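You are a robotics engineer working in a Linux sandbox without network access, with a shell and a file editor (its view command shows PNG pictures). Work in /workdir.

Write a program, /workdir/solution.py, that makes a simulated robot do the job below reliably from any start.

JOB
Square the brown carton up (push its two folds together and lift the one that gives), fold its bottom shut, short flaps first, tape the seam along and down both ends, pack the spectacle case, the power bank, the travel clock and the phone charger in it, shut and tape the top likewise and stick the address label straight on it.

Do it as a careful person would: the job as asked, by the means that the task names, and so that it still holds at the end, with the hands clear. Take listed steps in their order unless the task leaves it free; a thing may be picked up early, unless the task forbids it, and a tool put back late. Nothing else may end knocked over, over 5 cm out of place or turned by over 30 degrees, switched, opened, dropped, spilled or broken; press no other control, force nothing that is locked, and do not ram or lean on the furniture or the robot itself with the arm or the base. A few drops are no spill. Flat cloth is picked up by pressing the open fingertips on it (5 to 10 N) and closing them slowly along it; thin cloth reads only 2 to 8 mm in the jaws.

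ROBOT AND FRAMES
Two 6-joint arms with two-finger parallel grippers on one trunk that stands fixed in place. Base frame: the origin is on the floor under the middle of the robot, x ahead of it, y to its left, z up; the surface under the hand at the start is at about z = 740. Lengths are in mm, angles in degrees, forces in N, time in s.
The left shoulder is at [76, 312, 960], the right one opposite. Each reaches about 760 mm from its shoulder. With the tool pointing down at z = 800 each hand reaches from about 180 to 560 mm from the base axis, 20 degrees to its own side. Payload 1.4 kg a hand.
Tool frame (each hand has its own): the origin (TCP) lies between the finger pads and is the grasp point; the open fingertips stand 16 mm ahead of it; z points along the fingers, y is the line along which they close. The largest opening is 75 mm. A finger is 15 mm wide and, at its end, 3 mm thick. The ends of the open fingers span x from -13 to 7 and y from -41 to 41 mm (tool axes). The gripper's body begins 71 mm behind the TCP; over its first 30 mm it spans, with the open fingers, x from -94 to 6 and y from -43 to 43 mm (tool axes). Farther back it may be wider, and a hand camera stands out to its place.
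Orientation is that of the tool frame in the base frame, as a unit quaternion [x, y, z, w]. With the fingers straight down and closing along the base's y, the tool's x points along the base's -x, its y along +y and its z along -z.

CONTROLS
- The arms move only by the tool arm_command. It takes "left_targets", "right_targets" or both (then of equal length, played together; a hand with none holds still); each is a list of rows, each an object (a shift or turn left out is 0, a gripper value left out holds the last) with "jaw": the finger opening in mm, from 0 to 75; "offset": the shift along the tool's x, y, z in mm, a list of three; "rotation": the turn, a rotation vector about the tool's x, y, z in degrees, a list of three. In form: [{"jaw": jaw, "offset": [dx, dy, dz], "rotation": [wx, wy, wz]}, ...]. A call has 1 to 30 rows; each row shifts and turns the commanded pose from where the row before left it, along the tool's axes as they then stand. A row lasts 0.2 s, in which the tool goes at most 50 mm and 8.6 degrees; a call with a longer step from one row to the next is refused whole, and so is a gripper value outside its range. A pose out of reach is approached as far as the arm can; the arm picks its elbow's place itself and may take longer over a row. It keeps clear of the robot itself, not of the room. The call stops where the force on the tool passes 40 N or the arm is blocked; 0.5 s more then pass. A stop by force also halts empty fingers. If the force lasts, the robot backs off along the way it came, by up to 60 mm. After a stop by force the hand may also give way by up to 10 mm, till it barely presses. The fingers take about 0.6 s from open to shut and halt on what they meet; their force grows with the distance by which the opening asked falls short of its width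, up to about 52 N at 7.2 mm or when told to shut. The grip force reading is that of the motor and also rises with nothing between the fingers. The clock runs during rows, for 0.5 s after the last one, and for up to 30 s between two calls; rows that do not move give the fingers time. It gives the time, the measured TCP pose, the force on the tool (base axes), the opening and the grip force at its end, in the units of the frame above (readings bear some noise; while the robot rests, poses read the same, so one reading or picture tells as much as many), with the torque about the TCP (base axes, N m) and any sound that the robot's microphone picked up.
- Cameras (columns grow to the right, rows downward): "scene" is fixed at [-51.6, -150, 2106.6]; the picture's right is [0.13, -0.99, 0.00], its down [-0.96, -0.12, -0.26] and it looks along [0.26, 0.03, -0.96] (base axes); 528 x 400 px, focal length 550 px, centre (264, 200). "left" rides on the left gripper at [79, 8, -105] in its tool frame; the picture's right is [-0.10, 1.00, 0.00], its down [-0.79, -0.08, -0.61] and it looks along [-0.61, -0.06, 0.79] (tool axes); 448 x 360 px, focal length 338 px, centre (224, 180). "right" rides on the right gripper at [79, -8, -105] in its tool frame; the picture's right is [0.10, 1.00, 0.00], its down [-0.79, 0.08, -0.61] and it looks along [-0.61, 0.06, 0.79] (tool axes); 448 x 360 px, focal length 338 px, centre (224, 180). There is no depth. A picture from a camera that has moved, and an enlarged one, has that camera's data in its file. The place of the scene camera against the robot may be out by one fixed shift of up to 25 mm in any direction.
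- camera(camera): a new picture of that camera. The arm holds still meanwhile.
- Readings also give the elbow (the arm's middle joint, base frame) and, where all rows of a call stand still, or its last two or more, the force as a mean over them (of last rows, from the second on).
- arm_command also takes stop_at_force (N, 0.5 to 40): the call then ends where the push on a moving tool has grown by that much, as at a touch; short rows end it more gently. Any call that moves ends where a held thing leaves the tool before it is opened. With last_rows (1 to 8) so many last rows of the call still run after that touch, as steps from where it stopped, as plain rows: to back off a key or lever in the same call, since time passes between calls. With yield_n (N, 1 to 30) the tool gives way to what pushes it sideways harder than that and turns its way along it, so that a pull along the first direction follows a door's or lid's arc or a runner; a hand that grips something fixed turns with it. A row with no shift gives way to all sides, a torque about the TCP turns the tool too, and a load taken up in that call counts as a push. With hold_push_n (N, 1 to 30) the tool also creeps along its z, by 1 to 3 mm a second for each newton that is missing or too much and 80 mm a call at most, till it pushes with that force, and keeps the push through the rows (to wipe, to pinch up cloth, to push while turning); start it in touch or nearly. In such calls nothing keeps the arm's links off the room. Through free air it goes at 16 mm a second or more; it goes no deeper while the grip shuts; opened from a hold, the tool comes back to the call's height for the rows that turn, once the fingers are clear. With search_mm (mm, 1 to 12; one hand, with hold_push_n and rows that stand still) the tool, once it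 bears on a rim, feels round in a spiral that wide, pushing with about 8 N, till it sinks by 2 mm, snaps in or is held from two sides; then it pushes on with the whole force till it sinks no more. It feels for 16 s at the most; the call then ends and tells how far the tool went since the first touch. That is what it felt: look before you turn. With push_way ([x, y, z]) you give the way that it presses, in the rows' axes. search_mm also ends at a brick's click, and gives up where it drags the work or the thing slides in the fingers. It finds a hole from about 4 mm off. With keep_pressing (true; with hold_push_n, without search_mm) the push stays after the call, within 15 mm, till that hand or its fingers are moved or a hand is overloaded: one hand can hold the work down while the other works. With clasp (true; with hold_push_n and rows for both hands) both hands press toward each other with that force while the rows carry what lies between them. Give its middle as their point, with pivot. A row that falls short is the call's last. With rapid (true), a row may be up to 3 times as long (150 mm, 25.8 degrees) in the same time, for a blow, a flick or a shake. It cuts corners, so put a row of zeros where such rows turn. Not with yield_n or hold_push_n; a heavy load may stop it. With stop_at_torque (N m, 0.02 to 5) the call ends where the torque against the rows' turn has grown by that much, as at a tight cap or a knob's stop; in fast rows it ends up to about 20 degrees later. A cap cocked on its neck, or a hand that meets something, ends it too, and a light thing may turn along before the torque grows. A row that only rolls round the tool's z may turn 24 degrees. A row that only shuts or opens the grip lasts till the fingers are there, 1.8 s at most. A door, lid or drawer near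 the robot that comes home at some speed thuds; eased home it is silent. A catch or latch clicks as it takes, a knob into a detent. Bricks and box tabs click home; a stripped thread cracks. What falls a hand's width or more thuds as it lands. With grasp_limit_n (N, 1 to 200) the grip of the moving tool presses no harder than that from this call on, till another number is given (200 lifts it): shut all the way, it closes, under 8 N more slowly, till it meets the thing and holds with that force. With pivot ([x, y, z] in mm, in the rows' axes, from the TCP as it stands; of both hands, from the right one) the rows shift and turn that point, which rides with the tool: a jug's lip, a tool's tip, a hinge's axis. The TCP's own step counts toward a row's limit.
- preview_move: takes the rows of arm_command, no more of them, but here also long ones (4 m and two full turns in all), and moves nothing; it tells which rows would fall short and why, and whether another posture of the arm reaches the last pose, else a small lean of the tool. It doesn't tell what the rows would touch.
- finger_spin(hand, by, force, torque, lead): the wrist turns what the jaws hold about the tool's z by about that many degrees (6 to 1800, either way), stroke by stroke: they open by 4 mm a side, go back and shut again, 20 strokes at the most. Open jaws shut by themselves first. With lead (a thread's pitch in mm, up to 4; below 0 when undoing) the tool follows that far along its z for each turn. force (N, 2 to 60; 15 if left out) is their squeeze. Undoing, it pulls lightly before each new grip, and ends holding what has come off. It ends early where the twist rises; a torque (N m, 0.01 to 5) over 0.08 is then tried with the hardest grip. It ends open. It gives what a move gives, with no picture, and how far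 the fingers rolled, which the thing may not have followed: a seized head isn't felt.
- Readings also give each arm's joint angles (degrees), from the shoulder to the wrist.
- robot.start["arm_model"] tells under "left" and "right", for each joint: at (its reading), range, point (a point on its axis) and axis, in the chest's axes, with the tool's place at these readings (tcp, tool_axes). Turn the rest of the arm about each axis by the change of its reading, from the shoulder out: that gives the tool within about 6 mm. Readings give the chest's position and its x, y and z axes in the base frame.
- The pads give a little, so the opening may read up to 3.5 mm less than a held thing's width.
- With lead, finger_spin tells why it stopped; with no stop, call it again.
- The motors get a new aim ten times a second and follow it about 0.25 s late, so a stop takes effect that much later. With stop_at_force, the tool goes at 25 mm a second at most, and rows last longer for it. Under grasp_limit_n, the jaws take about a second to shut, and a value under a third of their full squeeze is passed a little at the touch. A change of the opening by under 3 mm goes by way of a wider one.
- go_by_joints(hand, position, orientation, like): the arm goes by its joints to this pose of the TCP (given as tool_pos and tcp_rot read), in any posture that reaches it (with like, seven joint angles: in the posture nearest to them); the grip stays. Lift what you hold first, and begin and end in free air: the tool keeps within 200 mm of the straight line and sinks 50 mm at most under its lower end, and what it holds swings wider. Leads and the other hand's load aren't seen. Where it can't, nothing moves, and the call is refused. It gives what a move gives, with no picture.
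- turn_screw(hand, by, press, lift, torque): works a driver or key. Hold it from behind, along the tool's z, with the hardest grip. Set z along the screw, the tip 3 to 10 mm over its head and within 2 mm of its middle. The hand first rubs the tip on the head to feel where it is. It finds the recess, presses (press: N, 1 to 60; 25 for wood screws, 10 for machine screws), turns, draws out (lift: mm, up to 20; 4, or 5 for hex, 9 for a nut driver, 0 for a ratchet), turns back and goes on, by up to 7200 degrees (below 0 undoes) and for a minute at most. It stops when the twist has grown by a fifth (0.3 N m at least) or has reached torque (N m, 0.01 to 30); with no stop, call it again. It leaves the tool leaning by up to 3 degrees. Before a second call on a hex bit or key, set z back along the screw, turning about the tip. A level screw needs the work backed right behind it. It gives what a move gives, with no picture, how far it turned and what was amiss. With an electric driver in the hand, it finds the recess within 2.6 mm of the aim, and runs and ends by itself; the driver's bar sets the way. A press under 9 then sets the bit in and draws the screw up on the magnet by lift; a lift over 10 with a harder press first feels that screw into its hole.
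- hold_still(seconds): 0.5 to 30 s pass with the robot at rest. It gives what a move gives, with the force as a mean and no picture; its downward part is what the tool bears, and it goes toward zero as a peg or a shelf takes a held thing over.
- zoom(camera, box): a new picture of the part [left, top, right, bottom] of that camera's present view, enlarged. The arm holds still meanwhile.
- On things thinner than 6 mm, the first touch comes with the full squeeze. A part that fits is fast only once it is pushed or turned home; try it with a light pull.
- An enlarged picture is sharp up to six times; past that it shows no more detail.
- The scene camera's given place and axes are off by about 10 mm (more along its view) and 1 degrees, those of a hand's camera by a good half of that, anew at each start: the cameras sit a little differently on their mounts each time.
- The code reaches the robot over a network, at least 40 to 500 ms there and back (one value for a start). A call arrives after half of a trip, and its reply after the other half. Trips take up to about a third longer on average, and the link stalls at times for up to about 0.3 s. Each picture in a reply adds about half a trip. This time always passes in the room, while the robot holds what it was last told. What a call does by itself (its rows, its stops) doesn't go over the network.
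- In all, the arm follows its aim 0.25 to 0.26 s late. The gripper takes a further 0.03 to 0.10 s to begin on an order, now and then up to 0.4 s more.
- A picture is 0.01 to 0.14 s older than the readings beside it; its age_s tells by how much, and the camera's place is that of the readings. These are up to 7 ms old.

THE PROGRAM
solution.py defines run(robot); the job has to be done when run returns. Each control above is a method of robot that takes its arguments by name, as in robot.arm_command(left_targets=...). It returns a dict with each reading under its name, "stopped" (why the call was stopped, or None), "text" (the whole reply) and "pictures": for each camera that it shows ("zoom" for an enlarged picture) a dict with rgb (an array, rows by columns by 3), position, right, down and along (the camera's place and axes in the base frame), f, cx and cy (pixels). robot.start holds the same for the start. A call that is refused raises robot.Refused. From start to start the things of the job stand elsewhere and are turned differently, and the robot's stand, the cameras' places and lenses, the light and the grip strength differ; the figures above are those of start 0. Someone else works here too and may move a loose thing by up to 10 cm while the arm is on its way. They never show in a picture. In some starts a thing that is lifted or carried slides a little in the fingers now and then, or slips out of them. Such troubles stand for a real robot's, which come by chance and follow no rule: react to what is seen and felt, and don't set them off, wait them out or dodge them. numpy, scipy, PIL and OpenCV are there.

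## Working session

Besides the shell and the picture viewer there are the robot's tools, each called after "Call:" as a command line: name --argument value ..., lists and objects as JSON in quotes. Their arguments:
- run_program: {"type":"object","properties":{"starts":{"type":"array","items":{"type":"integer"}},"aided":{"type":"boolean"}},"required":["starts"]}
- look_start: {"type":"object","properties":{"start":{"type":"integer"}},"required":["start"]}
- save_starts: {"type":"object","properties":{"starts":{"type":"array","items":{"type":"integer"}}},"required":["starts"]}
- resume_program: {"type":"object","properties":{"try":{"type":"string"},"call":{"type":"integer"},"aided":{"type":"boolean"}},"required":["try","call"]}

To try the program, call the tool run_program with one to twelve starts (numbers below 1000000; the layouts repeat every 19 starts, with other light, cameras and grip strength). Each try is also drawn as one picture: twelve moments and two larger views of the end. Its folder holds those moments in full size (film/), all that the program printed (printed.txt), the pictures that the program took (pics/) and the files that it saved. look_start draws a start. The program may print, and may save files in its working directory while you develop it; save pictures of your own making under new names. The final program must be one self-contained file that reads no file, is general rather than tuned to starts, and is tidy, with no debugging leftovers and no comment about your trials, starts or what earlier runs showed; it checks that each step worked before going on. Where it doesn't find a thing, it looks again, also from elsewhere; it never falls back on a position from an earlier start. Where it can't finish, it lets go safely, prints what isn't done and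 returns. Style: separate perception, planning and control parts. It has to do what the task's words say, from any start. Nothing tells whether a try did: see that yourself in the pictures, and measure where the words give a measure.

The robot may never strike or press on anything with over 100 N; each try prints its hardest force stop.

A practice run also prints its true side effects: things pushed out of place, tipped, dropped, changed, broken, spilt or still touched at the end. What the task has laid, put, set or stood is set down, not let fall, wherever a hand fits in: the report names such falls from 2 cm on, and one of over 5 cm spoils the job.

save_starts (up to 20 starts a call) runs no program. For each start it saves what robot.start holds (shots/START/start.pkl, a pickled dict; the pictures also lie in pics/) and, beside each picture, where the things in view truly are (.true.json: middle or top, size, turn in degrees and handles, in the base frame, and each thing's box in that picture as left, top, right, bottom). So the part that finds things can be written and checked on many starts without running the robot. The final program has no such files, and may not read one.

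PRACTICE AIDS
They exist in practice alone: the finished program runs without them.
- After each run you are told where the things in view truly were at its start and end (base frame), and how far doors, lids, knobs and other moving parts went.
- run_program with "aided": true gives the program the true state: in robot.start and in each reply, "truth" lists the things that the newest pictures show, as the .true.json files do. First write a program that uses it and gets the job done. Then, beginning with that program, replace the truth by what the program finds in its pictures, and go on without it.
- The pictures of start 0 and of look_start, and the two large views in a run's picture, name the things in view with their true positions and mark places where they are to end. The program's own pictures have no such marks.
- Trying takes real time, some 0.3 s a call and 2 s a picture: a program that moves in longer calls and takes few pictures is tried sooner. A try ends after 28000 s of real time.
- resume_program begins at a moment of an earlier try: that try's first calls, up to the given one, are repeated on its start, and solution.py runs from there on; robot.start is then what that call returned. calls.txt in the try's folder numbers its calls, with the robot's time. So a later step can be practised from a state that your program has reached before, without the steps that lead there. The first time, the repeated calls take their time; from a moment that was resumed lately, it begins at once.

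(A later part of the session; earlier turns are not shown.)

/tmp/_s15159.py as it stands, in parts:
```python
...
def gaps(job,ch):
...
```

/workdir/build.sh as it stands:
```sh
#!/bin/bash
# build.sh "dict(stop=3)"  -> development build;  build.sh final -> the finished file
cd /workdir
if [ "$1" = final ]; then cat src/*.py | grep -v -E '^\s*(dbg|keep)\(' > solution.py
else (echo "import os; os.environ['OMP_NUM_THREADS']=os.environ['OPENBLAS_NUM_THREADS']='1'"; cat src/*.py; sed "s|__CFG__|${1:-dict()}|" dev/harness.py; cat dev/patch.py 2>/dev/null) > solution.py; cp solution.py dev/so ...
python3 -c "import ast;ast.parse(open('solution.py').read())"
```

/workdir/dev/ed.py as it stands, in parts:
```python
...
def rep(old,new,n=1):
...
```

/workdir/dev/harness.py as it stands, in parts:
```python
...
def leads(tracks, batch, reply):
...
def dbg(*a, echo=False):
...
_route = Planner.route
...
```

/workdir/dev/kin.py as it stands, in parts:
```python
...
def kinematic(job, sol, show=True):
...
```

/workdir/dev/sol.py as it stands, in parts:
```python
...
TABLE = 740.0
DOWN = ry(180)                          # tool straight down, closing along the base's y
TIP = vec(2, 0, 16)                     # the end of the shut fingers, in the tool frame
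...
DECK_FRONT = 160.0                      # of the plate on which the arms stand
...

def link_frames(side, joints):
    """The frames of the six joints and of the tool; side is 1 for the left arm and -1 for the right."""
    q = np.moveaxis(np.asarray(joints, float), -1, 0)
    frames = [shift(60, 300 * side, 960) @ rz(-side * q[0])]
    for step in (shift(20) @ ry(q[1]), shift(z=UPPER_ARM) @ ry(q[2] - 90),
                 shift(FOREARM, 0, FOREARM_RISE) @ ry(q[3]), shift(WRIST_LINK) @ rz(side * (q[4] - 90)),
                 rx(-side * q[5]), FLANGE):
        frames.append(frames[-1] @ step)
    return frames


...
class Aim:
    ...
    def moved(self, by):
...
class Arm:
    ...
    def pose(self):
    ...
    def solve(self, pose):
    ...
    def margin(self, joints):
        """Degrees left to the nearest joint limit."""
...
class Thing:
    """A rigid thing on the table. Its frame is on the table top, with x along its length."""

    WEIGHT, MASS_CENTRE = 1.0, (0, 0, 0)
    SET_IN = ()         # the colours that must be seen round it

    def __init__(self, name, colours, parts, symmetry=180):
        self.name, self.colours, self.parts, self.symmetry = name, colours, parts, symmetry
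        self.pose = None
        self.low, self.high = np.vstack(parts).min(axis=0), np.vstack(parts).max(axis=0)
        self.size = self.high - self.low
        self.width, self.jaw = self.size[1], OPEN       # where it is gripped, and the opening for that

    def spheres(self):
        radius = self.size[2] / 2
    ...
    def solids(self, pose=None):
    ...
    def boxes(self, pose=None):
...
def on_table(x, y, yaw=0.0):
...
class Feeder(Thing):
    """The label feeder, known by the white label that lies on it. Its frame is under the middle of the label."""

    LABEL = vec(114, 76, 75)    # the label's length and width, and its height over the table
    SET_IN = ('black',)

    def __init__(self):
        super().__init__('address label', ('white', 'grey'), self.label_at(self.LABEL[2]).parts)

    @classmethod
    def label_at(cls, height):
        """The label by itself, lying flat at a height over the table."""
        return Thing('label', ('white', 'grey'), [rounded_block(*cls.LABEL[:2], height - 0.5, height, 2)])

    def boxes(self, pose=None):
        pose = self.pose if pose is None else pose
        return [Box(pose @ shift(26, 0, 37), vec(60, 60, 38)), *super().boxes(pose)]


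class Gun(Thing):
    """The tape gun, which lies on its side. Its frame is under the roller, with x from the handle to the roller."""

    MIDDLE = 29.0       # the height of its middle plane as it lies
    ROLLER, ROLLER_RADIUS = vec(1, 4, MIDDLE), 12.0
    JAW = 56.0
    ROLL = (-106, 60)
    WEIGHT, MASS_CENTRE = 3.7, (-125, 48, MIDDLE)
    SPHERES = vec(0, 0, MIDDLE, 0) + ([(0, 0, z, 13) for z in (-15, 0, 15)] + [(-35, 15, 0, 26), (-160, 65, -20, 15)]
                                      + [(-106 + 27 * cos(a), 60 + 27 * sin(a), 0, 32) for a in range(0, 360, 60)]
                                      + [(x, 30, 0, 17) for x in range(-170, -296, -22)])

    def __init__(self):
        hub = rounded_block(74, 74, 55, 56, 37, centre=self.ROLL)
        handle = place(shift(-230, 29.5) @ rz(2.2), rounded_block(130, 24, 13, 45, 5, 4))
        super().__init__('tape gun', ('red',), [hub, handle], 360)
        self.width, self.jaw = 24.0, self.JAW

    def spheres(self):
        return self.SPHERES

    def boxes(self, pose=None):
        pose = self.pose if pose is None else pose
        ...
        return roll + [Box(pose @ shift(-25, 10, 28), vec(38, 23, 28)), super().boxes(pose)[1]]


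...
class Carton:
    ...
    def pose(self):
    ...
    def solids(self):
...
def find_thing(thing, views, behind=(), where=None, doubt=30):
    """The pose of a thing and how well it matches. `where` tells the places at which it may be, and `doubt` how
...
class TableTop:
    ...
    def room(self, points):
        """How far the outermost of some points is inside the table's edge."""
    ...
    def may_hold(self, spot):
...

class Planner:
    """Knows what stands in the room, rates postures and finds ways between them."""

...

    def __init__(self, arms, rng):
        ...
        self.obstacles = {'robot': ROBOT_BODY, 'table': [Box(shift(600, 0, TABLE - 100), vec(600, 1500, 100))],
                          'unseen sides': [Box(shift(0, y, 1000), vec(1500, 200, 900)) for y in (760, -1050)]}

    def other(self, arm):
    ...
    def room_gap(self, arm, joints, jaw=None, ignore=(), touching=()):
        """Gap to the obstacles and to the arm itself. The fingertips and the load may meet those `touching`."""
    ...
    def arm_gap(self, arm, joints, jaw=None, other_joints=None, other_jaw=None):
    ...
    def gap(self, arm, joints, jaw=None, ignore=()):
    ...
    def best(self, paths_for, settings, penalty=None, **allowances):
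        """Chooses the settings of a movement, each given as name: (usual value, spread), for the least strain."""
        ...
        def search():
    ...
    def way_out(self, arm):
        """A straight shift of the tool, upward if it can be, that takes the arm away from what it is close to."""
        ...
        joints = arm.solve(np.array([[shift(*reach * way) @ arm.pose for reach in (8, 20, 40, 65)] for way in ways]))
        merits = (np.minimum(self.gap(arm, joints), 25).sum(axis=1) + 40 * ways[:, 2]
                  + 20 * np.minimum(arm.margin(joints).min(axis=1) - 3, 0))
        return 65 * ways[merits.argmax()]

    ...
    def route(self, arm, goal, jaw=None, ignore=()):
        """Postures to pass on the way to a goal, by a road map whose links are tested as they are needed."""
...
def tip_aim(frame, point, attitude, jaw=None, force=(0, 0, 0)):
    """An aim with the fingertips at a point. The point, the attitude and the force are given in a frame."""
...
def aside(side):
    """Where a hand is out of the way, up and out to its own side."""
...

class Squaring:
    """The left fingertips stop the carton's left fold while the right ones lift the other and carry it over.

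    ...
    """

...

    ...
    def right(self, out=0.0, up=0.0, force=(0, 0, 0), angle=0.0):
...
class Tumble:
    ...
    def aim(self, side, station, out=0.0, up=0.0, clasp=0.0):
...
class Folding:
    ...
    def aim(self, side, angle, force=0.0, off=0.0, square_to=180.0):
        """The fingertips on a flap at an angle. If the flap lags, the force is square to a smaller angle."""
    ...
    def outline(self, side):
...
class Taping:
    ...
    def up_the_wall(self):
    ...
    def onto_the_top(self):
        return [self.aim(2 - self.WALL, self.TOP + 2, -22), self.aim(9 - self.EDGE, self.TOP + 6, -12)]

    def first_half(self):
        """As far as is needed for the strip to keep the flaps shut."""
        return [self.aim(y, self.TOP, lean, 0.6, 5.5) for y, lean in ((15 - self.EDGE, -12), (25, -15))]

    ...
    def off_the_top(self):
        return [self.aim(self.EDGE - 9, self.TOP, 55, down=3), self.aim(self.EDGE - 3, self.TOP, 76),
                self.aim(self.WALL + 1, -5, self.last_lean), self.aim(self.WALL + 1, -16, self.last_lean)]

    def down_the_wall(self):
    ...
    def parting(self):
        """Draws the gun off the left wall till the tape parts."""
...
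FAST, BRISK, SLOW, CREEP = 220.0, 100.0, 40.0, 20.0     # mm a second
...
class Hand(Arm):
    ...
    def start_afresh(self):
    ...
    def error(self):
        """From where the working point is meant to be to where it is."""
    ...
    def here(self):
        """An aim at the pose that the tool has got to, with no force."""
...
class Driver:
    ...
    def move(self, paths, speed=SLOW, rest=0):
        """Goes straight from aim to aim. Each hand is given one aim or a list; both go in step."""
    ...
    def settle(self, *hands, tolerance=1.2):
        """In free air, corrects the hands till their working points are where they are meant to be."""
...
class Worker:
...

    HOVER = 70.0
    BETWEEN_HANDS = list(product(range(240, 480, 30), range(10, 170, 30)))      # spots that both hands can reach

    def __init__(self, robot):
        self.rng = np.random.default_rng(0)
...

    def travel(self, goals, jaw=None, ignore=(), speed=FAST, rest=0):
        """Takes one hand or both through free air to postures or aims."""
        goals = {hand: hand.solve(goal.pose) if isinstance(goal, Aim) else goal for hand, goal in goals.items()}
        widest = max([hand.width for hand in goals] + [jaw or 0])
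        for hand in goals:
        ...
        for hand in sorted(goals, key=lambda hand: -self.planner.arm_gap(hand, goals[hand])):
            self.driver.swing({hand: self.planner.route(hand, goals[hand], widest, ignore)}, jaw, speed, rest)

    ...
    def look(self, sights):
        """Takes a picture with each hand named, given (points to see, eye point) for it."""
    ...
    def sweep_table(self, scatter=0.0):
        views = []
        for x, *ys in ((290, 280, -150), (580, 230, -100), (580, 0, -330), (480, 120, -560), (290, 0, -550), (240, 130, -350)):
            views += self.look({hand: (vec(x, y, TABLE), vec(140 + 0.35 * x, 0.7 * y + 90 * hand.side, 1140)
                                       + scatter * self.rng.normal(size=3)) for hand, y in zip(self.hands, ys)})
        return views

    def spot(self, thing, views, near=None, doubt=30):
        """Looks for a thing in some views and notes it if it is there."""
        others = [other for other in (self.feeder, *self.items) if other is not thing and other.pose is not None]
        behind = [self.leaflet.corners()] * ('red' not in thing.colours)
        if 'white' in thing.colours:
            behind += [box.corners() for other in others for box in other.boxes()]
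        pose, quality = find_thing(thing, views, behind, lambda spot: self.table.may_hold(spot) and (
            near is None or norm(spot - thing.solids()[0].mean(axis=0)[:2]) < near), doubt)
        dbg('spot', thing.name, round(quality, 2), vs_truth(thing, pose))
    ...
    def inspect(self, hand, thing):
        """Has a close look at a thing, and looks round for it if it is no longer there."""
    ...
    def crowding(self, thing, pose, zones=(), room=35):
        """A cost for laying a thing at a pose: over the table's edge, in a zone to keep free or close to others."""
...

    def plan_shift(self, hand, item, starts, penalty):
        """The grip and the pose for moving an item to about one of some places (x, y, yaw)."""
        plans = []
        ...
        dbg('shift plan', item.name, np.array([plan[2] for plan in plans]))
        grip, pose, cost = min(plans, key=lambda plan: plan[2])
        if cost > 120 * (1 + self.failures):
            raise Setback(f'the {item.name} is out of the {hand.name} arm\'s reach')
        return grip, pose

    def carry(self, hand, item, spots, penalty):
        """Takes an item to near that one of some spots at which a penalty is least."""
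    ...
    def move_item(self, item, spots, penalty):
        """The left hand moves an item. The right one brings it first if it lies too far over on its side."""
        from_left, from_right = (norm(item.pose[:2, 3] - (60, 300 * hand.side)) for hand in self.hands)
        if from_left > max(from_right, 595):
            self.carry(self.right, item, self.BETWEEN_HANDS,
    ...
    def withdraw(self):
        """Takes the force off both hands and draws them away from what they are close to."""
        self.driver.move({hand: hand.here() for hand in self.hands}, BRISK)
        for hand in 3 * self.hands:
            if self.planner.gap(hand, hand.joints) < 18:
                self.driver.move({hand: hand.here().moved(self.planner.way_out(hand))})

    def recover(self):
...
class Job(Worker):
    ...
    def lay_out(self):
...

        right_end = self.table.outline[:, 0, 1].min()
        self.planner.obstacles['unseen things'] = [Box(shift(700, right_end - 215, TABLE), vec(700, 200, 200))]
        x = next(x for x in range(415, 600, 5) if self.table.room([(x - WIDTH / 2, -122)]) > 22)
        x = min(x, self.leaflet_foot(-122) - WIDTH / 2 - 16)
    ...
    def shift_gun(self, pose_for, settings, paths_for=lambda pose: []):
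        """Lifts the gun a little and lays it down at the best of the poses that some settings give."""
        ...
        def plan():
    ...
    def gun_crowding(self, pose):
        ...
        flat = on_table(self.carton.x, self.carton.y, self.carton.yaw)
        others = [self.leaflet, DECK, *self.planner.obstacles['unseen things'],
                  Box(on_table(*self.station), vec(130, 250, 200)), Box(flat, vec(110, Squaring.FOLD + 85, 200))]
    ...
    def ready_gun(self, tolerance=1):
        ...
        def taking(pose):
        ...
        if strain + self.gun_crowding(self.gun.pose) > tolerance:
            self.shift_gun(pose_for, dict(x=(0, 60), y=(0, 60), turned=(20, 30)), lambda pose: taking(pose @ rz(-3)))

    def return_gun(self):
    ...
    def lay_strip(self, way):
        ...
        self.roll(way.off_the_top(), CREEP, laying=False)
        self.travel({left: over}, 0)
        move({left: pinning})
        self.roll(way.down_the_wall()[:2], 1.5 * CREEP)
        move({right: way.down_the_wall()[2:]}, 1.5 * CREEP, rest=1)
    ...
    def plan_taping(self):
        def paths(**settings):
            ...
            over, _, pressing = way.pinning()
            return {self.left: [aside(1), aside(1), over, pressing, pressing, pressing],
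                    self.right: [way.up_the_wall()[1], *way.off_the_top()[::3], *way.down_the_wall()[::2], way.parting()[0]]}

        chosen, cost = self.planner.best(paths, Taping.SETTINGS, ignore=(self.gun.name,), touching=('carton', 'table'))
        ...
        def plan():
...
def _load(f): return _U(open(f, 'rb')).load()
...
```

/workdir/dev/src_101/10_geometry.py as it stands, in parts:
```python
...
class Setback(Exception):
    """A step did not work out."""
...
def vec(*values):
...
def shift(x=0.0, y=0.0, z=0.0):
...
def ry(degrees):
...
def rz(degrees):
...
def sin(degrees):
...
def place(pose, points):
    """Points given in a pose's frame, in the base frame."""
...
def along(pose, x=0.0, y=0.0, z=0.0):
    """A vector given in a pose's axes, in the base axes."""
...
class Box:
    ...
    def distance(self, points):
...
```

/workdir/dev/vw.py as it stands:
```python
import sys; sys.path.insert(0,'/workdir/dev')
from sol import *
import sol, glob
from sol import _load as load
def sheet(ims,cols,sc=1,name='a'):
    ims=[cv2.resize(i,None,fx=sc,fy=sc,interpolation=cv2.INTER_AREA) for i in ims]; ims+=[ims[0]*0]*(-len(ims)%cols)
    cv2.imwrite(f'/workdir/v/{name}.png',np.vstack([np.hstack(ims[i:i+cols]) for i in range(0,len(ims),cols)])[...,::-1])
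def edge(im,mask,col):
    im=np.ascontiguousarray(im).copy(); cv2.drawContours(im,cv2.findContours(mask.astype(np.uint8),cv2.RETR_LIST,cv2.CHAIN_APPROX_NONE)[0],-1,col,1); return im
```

```bash
cd /workdir && cp -r src dev/src_105 && grep -n "class Setback" -A4 src/10_geometry.py && python3 - <<'EOF'
import sys; sys.path.insert(0,'dev')
from ed import *
# 1. things only where an arm can reach them
rep('''    SET_IN = ()         # the colours that must be seen round it
''','''    SET_IN = ()         # the colours that must be seen round it
    SIDES = (1, -1)     # of the arms that may take it
''')
rep('''    SET_IN = ('black',)
''','''    SET_IN, SIDES = ('black',), (1,)
''')
rep('''    MIDDLE = 29.0       # the height of its middle plane as it lies
''','''    SIDES = (-1,)
    MIDDLE = 29.0       # the height of its middle plane as it lies
''')
rep('''        others = [other for other in (self.feeder, *self.items) if other is not thing and other.pose is not None]
        behind''','''        def likely(spot):
            return (self.table.may_hold(spot) and min(reach_to(side, spot) for side in thing.SIDES) < 760
                    and (near is None or norm(spot - thing.solids()[0].mean(axis=0)[:2]) < near))

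        others = [other for other in (self.feeder, *self.items) if other is not thing and other.pose is not None]
        behind''')
rep('''find_thing(thing, views, behind, lambda spot: self.table.may_hold(spot) and (
            near is None or norm(spot - thing.solids()[0].mean(axis=0)[:2]) < near), doubt)''','''find_thing(thing, views, behind, likely, doubt)''')
rep('''def link_frames(side, joints):''','''def reach_to(side, point):
    """How far a point is from the upright axis of an arm."""
    return norm(point[:2] - vec(60, 300 * side))


def link_frames(side, joints):''')
rep('''        from_left, from_right = (norm(item.pose[:2, 3] - (60, 300 * hand.side)) for hand in self.hands)
''','''        from_left, from_right = (reach_to(hand.side, item.pose[:, 3]) for hand in self.hands)
''')
# 2. the table's right end
rep('''        for x, *ys in ((290, 280, -150), (580, 230, -100), (580, 0, -330), (480, 120, -560), (290, 0, -550), (240, 130, -350)):
            views += self.look({hand: (vec(x, y, TABLE), vec(140 + 0.35 * x, 0.7 * y + 90 * hand.side, 1140)
                                       + scatter * self.rng.normal(size=3)) for hand, y in zip(self.hands, ys)})
''','''        for x, *ys in self.SWEEP:
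            views += self.look({hand: (vec(x, y, TABLE) + np.outer((-70, 0, 70), (0, 1, 0)),
                                       vec(140 + 0.35 * x, max(0.7 * y + 90 * hand.side, -540), 1140)
                                       + scatter * self.rng.normal(size=3)) for hand, y in zip(self.hands, ys)})
''')
rep('''    HOVER = 70.0
''','''    HOVER = 70.0
    SWEEP = ((290, 280, -150), (580, 230, -100), (580, 0, -330), (480, 120, -560), (420, 340, -740),
             (290, 0, -550), (240, 130, -350))      # spots to look at: x, then y for each hand
''')
rep('''                          'unseen sides': [Box(shift(0, y, 1000), vec(1500, 200, 900)) for y in (760, -1050)]}
''','''                          'left side': wall_at(560), 'right side': wall_at(-690)}
''')
rep('''class Planner:
''','''def wall_at(y):
    """An obstacle for all that may stand farther out to one side."""
    return [Box(shift(0, y + 200 * np.sign(y), 1000), vec(1500, 200, 900))]


class Planner:
''')
rep('''        right_end = self.table.outline[:, 0, 1].min()
        self.planner.obstacles['unseen things'] = [Box(shift(700, right_end - 215, TABLE), vec(700, 200, 200))]
''','''        right_end = min(self.table.outline[:, 0, 1].min(), place(self.gun.pose, Gun.MASS_CENTRE)[1] - 140)
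        self.planner.obstacles.update({'unseen things': [], 'right side': wall_at(right_end - 5)})
''')
rep("""*self.planner.obstacles['unseen things'],""","""*self.planner.obstacles['right side'],""")
# 3. ready_gun
rep('''lambda pose: taking(pose @ rz(-3)))''','''lambda pose: taking(pose) + taking(pose @ rz(-3)))''')
rep('''            self.shift_gun(pose_for, dict(x=(0, 60), y=(0, 60), turned=(20, 30)), lambda pose:''','''            self.shift_gun(pose_for, dict(x=(0, 60), y=(0, 60), turned=(20, 30)),
                           lambda pose:''')
# 4. pushing an item out from the deck
rep('''class Squaring:
''','''def pushing_out(item, heading, lean, tilt, turned):
    """The shut fingertips' way down behind an item and on with it, leaning over it to keep clear of the deck."""
    frame = on_table(*item.pose[:2, 3], heading)
    box, = item.boxes()
    behind = next(x for x in range(0, -120, -1) if box.distance(place(frame, [(x, y, 10) for y in (-15, 15)])).min() > 10)
    behind -= 15 * sin(lean)
    return [tip_aim(frame, (behind + x, 0, z), ry(lean) @ rz(turned) @ ry(tilt) @ DOWN, 0)
            for x, z in ((40, 70), (8, 35), (0, 7), (70, 7), (60, 9), (70, 70))]


class Squaring:
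''')
rep('''        grip, pose, cost = min(plans, key=lambda plan: plan[2])
        if cost > 120 * (1 + self.failures):
''','''        grip, pose, cost = min(plans, key=lambda plan: plan[2])
        if cost > 30 and pushes and item.solids()[0][:, 0].min() < DECK_FRONT + 55:
            self.push_out(hand, item)
            return self.plan_shift(hand, item, starts, penalty, pushes - 1)
        if cost > 120 * (1 + self.failures):
''')
rep('''    def plan_shift(self, hand, item, starts, penalty):
''','''    def push_out(self, hand, item):
        """Pushes an item away from the robot's deck, beside which the open hand has no room."""
        plans = [self.planner.best(
            lambda **settings: {hand: pushing_out(item, **settings)},
            dict(heading=(0, 15), lean=(22, 8), tilt=(0, 20), turned=(turned, 8)),
            lambda heading, **_: self.crowding(item, shift(*along(rz(heading), 55, 0, 0)) @ item.pose, room=10),
            touching=('table',), ignore=(item.name,), alone=True) for turned in (90, -90)]
        dbg('push out', *plans[0], *plans[1])
        over, *further = pushing_out(item, **min(plans, key=lambda plan: plan[1])[0])
        self.travel({hand: over}, 0, rest=3)
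        self.driver.settle(hand, tolerance=2)
        self.driver.move({hand: further})
        self.inspect(hand, item)

    def plan_shift(self, hand, item, starts, penalty, pushes=2):
''')
# 5. falling short
rep('''            return {self.left: [aside(1), aside(1), over, pressing, pressing, pressing],
                    self.right: [way.up_the_wall()[1], *way.off_the_top()[::3], *way.down_the_wall()[::2], way.parting()[0]]}
''','''            return {self.left: [aside(1), aside(1), over, pressing, pressing, pressing, over],
                    self.right: [way.up_the_wall()[1], *way.off_the_top()[::3], *way.down_the_wall()[::2], *way.parting()[:1] * 2]}
''')
rep('''        merits = (np.minimum(self.gap(arm, joints), 25).sum(axis=1) + 40 * ways[:, 2]
                  + 20''','''        gaps = np.minimum([self.room_gap(arm, joints), self.arm_gap(arm, joints)], 25)
        merits = (gaps.sum(axis=(0, 2)) + 40 * ways[:, 2] + 20''')
rep('''40 * ways[:, 2] + 20 * np.minimum(arm.margin(joints).min(axis=1) - 3, 0))''','''40 * ways[:, 2] + 20 * np.minimum(arm.margin(joints).min(axis=1) - 3, 0)''')
rep('''merits = (gaps.sum''','''merits = gaps.sum''')
rep('''        self.driver.move({hand: hand.here() for hand in self.hands}, BRISK)
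        for hand in 3 * self.hands:
            if self.planner.gap(hand, hand.joints) < 18:
                self.driver.move({hand: hand.here().moved(self.planner.way_out(hand))})
''','''        with suppress(Setback):
            self.driver.move({hand: hand.here() for hand in self.hands}, BRISK)
        for hand in 3 * self.hands:
            self.edge_away(hand)

    def edge_away(self, hand, gap=18):
        if self.planner.gap(hand, hand.joints) < gap:
            with suppress(FellShort):
                self.driver.move({hand: hand.here().moved(self.planner.way_out(hand))})
''')
rep('''    def travel(self, goals, jaw=None, ignore=(), speed=FAST, rest=0):
        """Takes one hand or both through free air to postures or aims."""
        goals = {hand: hand.solve(goal.pose) if isinstance(goal, Aim) else goal for hand, goal in goals.items()}
''','''    def travel(self, goals, jaw=None, speed=FAST, rest=0):
        """Takes one hand or both through free air to postures or aims, by another way if the robot refuses one."""
        goals = {hand: hand.solve(goal.pose) if isinstance(goal, Aim) else goal for hand, goal in goals.items()}
        for _ in range(2):
            with suppress(FellShort):
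                return self.swing_to(goals, jaw, speed, rest)
            for hand in goals:
                self.edge_away(hand, 30)
        self.swing_to(goals, jaw, speed, rest)

    def swing_to(self, goals, jaw, speed, rest):
''')
rep('''self.planner.route(hand, goals[hand], widest, ignore)''','''self.planner.route(hand, goals[hand], widest)''')
rep('''            short = re.search(r'\\(row (\\d+):.*?short by ([\\d.]+) mm and ([\\d.]+) deg', reply['text'])
            done = int(short[1]) if short else len(batch)
            missed += float(short[2]) + float(short[3]) + 1 if short else 0
            dbg(*leads(tracks, batch, reply))
            for hand in tracks:
                hand.command = hand.read if reply['stopped'] else batch[done - 1][hand][0]
                hand.in_step &= not short
            if reply['stopped'] or missed > 20:
                for hand in self.hands:
                    hand.start_afresh()
                raise Setback(reply['stopped'] or 'an arm fell short of its way')
''','''            short = re.search(r'(\\w+) hand out of reach.*?\\(row (\\d+):.*?short by ([\\d.]+) mm and ([\\d.]+)', reply['text'])
            done = int(short[2]) if short else len(batch)
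            missed += float(short[3]) + float(short[4]) + 1 if short else 0
            dbg(*leads(tracks, batch, reply))
            for hand in tracks:
                command, row = batch[done - 1][hand]
                if missed > 20 and short[1] == hand.name:
                    before = batch[done - 2][hand][0] if done > 1 else hand.command
                    command = command + (before - command) * min(float(short[3]) / (norm(row['offset']) + 0.1), 1)
                hand.command = hand.read if reply['stopped'] else command
                hand.in_step &= not short
            if reply['stopped'] or missed > 20:
                for hand in self.hands:
                    hand.start_afresh()
                raise Setback(reply['stopped']) if reply['stopped'] else FellShort('an arm fell short of its way')
''')
# 6. taping edges
rep('''self.aim(9 - self.EDGE, self.TOP + 6, -12)]''','''self.aim(16 - self.EDGE, self.TOP + 6, -12)]''')
rep('''lean, 0.6, 5.5) for y, lean in ((15 - self.EDGE, -12)''','''lean, 1.0, 5.5) for y, lean in ((22 - self.EDGE, -12)''')
rep('''self.aim(self.WALL + 1, -5, self.last_lean), self.aim(self.WALL + 1, -16, self.last_lean)]''','''self.aim(self.WALL + 5, -5, self.last_lean), self.aim(self.WALL + 5, -16, self.last_lean)]''')
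rep('''        self.travel({left: over}, 0)
        move({left: pinning})
''','''        if right.error()[2] > 5:        # the roller hangs on the edge
            move({right: right.aim.moved(along(way.frame, 0, 5, -8))}, CREEP)
        self.travel({left: over}, 0)
        move({left: pinning})
''')
EOF
grep -n "ignore" src/*.py | cut -c1-170; grep -rh "short by" runs/*/log.txt | grep -o "!! .\{0,70\}" | sed 's/[0-9]\+/N/g' | sort | uniq -c; grep -n "def along" -A3 src/10_geometry.py; sed -n '/^_route/,$p' dev/harness.py
```

```text
20:class Setback(Exception):
21-    """A step did not work out."""
22-
23-
24-# ======================================================================================================
src/50_planning.py:30:    def room_gap(self, arm, joints, jaw=None, ignore=(), touching=()):
src/50_planning.py:39:            if name not in ignore:
src/50_planning.py:50:    def gap(self, arm, joints, jaw=None, ignore=()):
src/50_planning.py:51:        return np.minimum(self.room_gap(arm, joints, jaw, ignore), self.arm_gap(arm, joints, jaw))
src/50_planning.py:60:    def strain(self, paths, ignore=(), touching=(), alone=False):
src/50_planning.py:69:            gap = self.room_gap(arm, joints[arm], jaws[arm], ignore, touching).min()
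src/50_planning.py:155:    def route(self, arm, goal, jaw=None, ignore=()):
src/50_planning.py:158:        end_gaps = self.gap(arm, ends, jaw, ignore)
src/50_planning.py:164:            return self.gap(arm, joints, jaw, ignore) > needed
src/65_handling.py:209:            touching=('table',), ignore=(item.name,), alone=True) for turned in (90, -90)]
src/65_handling.py:230:                    ignore=(item.name,), touching=('table',), alone=True)
src/70_job.py:111:        chosen, cost = self.planner.best(paths, settings, ignore=('carton',), touching=('table',))
src/70_job.py:209:        chosen, cost = self.planner.best(paths, settings, penalty, ignore=('carton',))
src/70_job.py:244:                lambda **chosen: self.gun_crowding(way_for(**chosen)[2]), ignore=(self.gun.name,), touching=('table',), alone=True)
src/70_job.py:287:                                         ignore=('carton',))
src/70_job.py:323:                                         dict(tilt=(42, 5)), ignore=('carton',), alone=True)
src/70_job.py:404:        chosen, cost = self.planner.best(paths, Taping.SETTINGS, ignore=(self.gun.name,), touching=('carton', 'table'))
src/70_job.py:423:                                         dict(yaw=(0, 2.5)), ignore=('carton', *Packing.SLOTS), alone=True)
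src/70_job.py:486:            chosen, cost = self.planner.best(paths, Labelling.SETTINGS, fetching, ignore=('carton',), alone=True)
      4 !! left hand out of reach, approached as far as the arm can: row N (row 
     12 !! left hand out of reach, approached as far as the arm can: row N (row N
      1 !! right hand out of reach, approached as far as the arm can: row N (row
     21 !! right hand out of reach, approached as far as the arm can: row N (row 
101:def along(pose, x=0.0, y=0.0, z=0.0):
102-    """A vector given in a pose's axes, in the base axes."""
103-    return pose[:3, :3] @ vec(x, y, z)
104-
_route = Planner.route
def _route2(P, arm, goal, jaw=None, ignore=()):
    try: return _route(P, arm, goal, jaw, ignore)
    except Setback as e: raise Setback(f"{e} [from: {explain(P, {arm: [Aim(arm.pose, jaw)]}, ignore)}] [to: {explain(P, {arm: [Aim(arm.tool(goal), jaw)]}, ignore)}]")
Planner.route = _route2
```

```bash
cd /workdir && python3 - <<'EOF'
import sys; sys.path.insert(0,'dev')
from ed import *
rep('''    """A step did not work out."""
''','''    """A step did not work out."""


class FellShort(Setback):
    """The robot would not let an arm go all the way."""
''')
rep('''    def gap(self, arm, joints, jaw=None, ignore=()):
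        return np.minimum(self.room_gap(arm, joints, jaw, ignore),''','''    def gap(self, arm, joints, jaw=None):
        return np.minimum(self.room_gap(arm, joints, jaw),''')
rep('''def route(self, arm, goal, jaw=None, ignore=()):''','''def route(self, arm, goal, jaw=None):''')
rep('''self.gap(arm, ends, jaw, ignore)''','''self.gap(arm, ends, jaw)''')
rep('''self.gap(arm, joints, jaw, ignore) > needed''','''self.gap(arm, joints, jaw) > needed''')
s=open('dev/harness.py').read().replace('try: return _route(P, arm, goal, jaw, ignore)','try: return _route(P, arm, goal, jaw)'); open('dev/harness.py','w').write(s)
EOF
./build.sh "dict()"; cat dev/kin.py | sed -n '/def kinematic/,$p' | head -60; cat dev/py; dev/g 105 16 'spot|shift|SETB' 150 | head -20
```

```text
def kinematic(job, sol, show=True):
    import numpy as np
    from dataclasses import replace
    d=job.driver; want=[0]
    sol.dbg=(lambda *a,**k: a and print(*map(sol._f,a))) if show else (lambda *a,**k:0); sol.keep=lambda *a:0
    def play(tracks,rest=0):
        for aims in zip(*tracks.values()):
            for h,a in zip(tracks,aims):
                h.command=h.command_for(a); h.read=h.command-h.lag-h.trim-h.effort/sol.STIFFNESS
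                if a.jaw is not None: h.width=h.jaw=a.jaw
            if hasattr(job,'watch'): job.watch()
    d.play=play; d.get_in_step=lambda h:0; d.wait=lambda s:0; d.views=lambda h,**k:[None]; d.settle=lambda *a,**k:0
    def grip(h,o): h.width=o or want[0]; h.aim=replace(h.aim,jaw=None); want[0]=0; return h.width
    d.grip=grip
    def spot(th,*a,**k): want[0]=(th.width-1.5)*(th is not job.feeder); job.note(th); return True
    job.spot=spot
    def roll(aims,*a,**k): d.move({job.right:aims}); d.sounds[:]=['snap']
    job.roll=roll
    sol.find_carton=lambda e,*a,**k:(e,1); sol.taped_share=sol.seen_share=lambda *a:1; sol.find_thing=lambda t,*a,**k:(t.pose,1)
    sol.carton_vs_truth=lambda c:''; sol.tr=lambda *a:''
#!/bin/bash
# py < script : runs a script with the development helpers
cd /workdir; (echo "import sys; sys.path.insert(0,'/workdir/dev'); from st import *"; cat) > /tmp/_s$$.py; python3 /tmp/_s$$.py "$@"
# 74 spot tape gun 0.9 374,-598/4 err -3.6,-4.7/-1.3
# 74 spot spectacle case 0.9 278,227/84 err -9.9,-5.0/0.4
# 74 spot power bank 0.9 207,46/-89 err -8.9,-4.6/0.4
# 74 spot travel clock 0.8 503,176/-38 err -8.4,-4.8/-1.2
# 74 spot address label 0.8 502,65/1 err -8.2,-4.6/0.8
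# 74 spot phone charger 0.9 384,159/33 err -17.4,-7.0/-1.0
# 76 shift plan power bank [136.7 136.8]
# 76 SETBACK the power bank is out of the left arm's reach | make_room:2104 move_item:1956 carry:1948 pick_up:1962
# 82 shift plan power bank [136.7 136.8]
# 85 spot power bank 1.2 208,44/-89 err -7.6,-6.8/-0.1
# 87 SETBACK an arm fell short of its way | make_room:2104 move_item:1956 carry:1948 pick_up:1964
# 96 shift plan power bank [124.7 124.8]
# 99 spot power bank 1.1 208,43/-89 err -8.2,-8.0/0.2
# 101 SETBACK an arm fell short of its way | make_room:2104 move_item:1956 carry:1948 pick_up:1964
```

```bash
cd /workdir && cat dev/st.py | head -30; dev/py <<'EOF'
from kin import kinematic
job=sol._load('runs/105_start16/state_2.pkl')[0]
kinematic(job,sol)
it=job.items[1]
def watch(): pass
job.push_out(job.left,it)
for a in pushing_out(it,0,28,0,90): print(place(a.pose,TIP))
EOF
```

```text
import sys; sys.path.insert(0,'/workdir/dev')
from vw import *
def state(run,k):
    job,first,n,truth=sol._load(f'/workdir/runs/{run}/state_{k}.pkl'); sol._H.truth=truth; sol._H.log=sys.stdout; return job
def views_of(run,limit=999):
    st=int(run.split('start')[1]); fs=sorted(f for f in glob.glob(f'/workdir/runs/{run}/pics/*.json') if 'true' not in f and 'scene' not in f)
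    class R: pass
    r=R(); r.start=pickle.load(open(f'/workdir/shots/{st}/start.pkl','rb')); job=Job(r); V=[]
    for f in fs[2:2+limit]:
        j=json.load(open(f)); h=job.left if 'left' in f else job.right
        p=dict(j,rgb=cv2.imread(f[:-4]+'png')[...,::-1]); h.read=joints_for(h.side,facing(p['position'],p['along'],p['right'])@inv(h.mount))
        V.append(View(p,h,job.planner.other(h))); V[-1].file=f; V[-1].age=j.get('age_s')
    return job,V
def spotview(specs,name='a',cols=3):
    ims=[]
    for run,k in specs:
        (thing,views,behind,pose),truth=sol._load(f'/workdir/runs/{run}/k_{k:04d}_spot.pkl')
        for v in views[:1]:
            s=Silhouette(v,thing.colours,behind)
            im=v.rgb.copy()
            im[s.mask & grown(~s.mask,1)]=(0,255,0)
            im[s.hidden & grown(~s.hidden,1)]=(255,0,255)
            if pose is not None:
                c=v.covered(thing.solids(pose)); im[c & grown(~c,1)]=(255,255,0)
            ims.append(im)
    while len(ims)%cols: ims.append(ims[0]*0)
    cv2.imwrite(f'/workdir/v/{name}.png',np.vstack([np.hstack(ims[i:i+cols]) for i in range(0,len(ims),cols)])[...,::-1])
push out {heading=-2.3 lean=32.2 tilt=8.0 turned=79.6} 42.8 l2J6=116 G0l1s-45=9 pen0.0 {heading=1.3 lean=33.5 tilt=2.0 turned=-82.8} 26.4 G0l2s-26=11 pen0.0
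[203.   46.4 810. ]
[171.   46.4 775. ]
[163.   46.4 747. ]
[233.   46.4 747. ]
[223.   46.4 749. ]
[233.   46.4 810. ]
```

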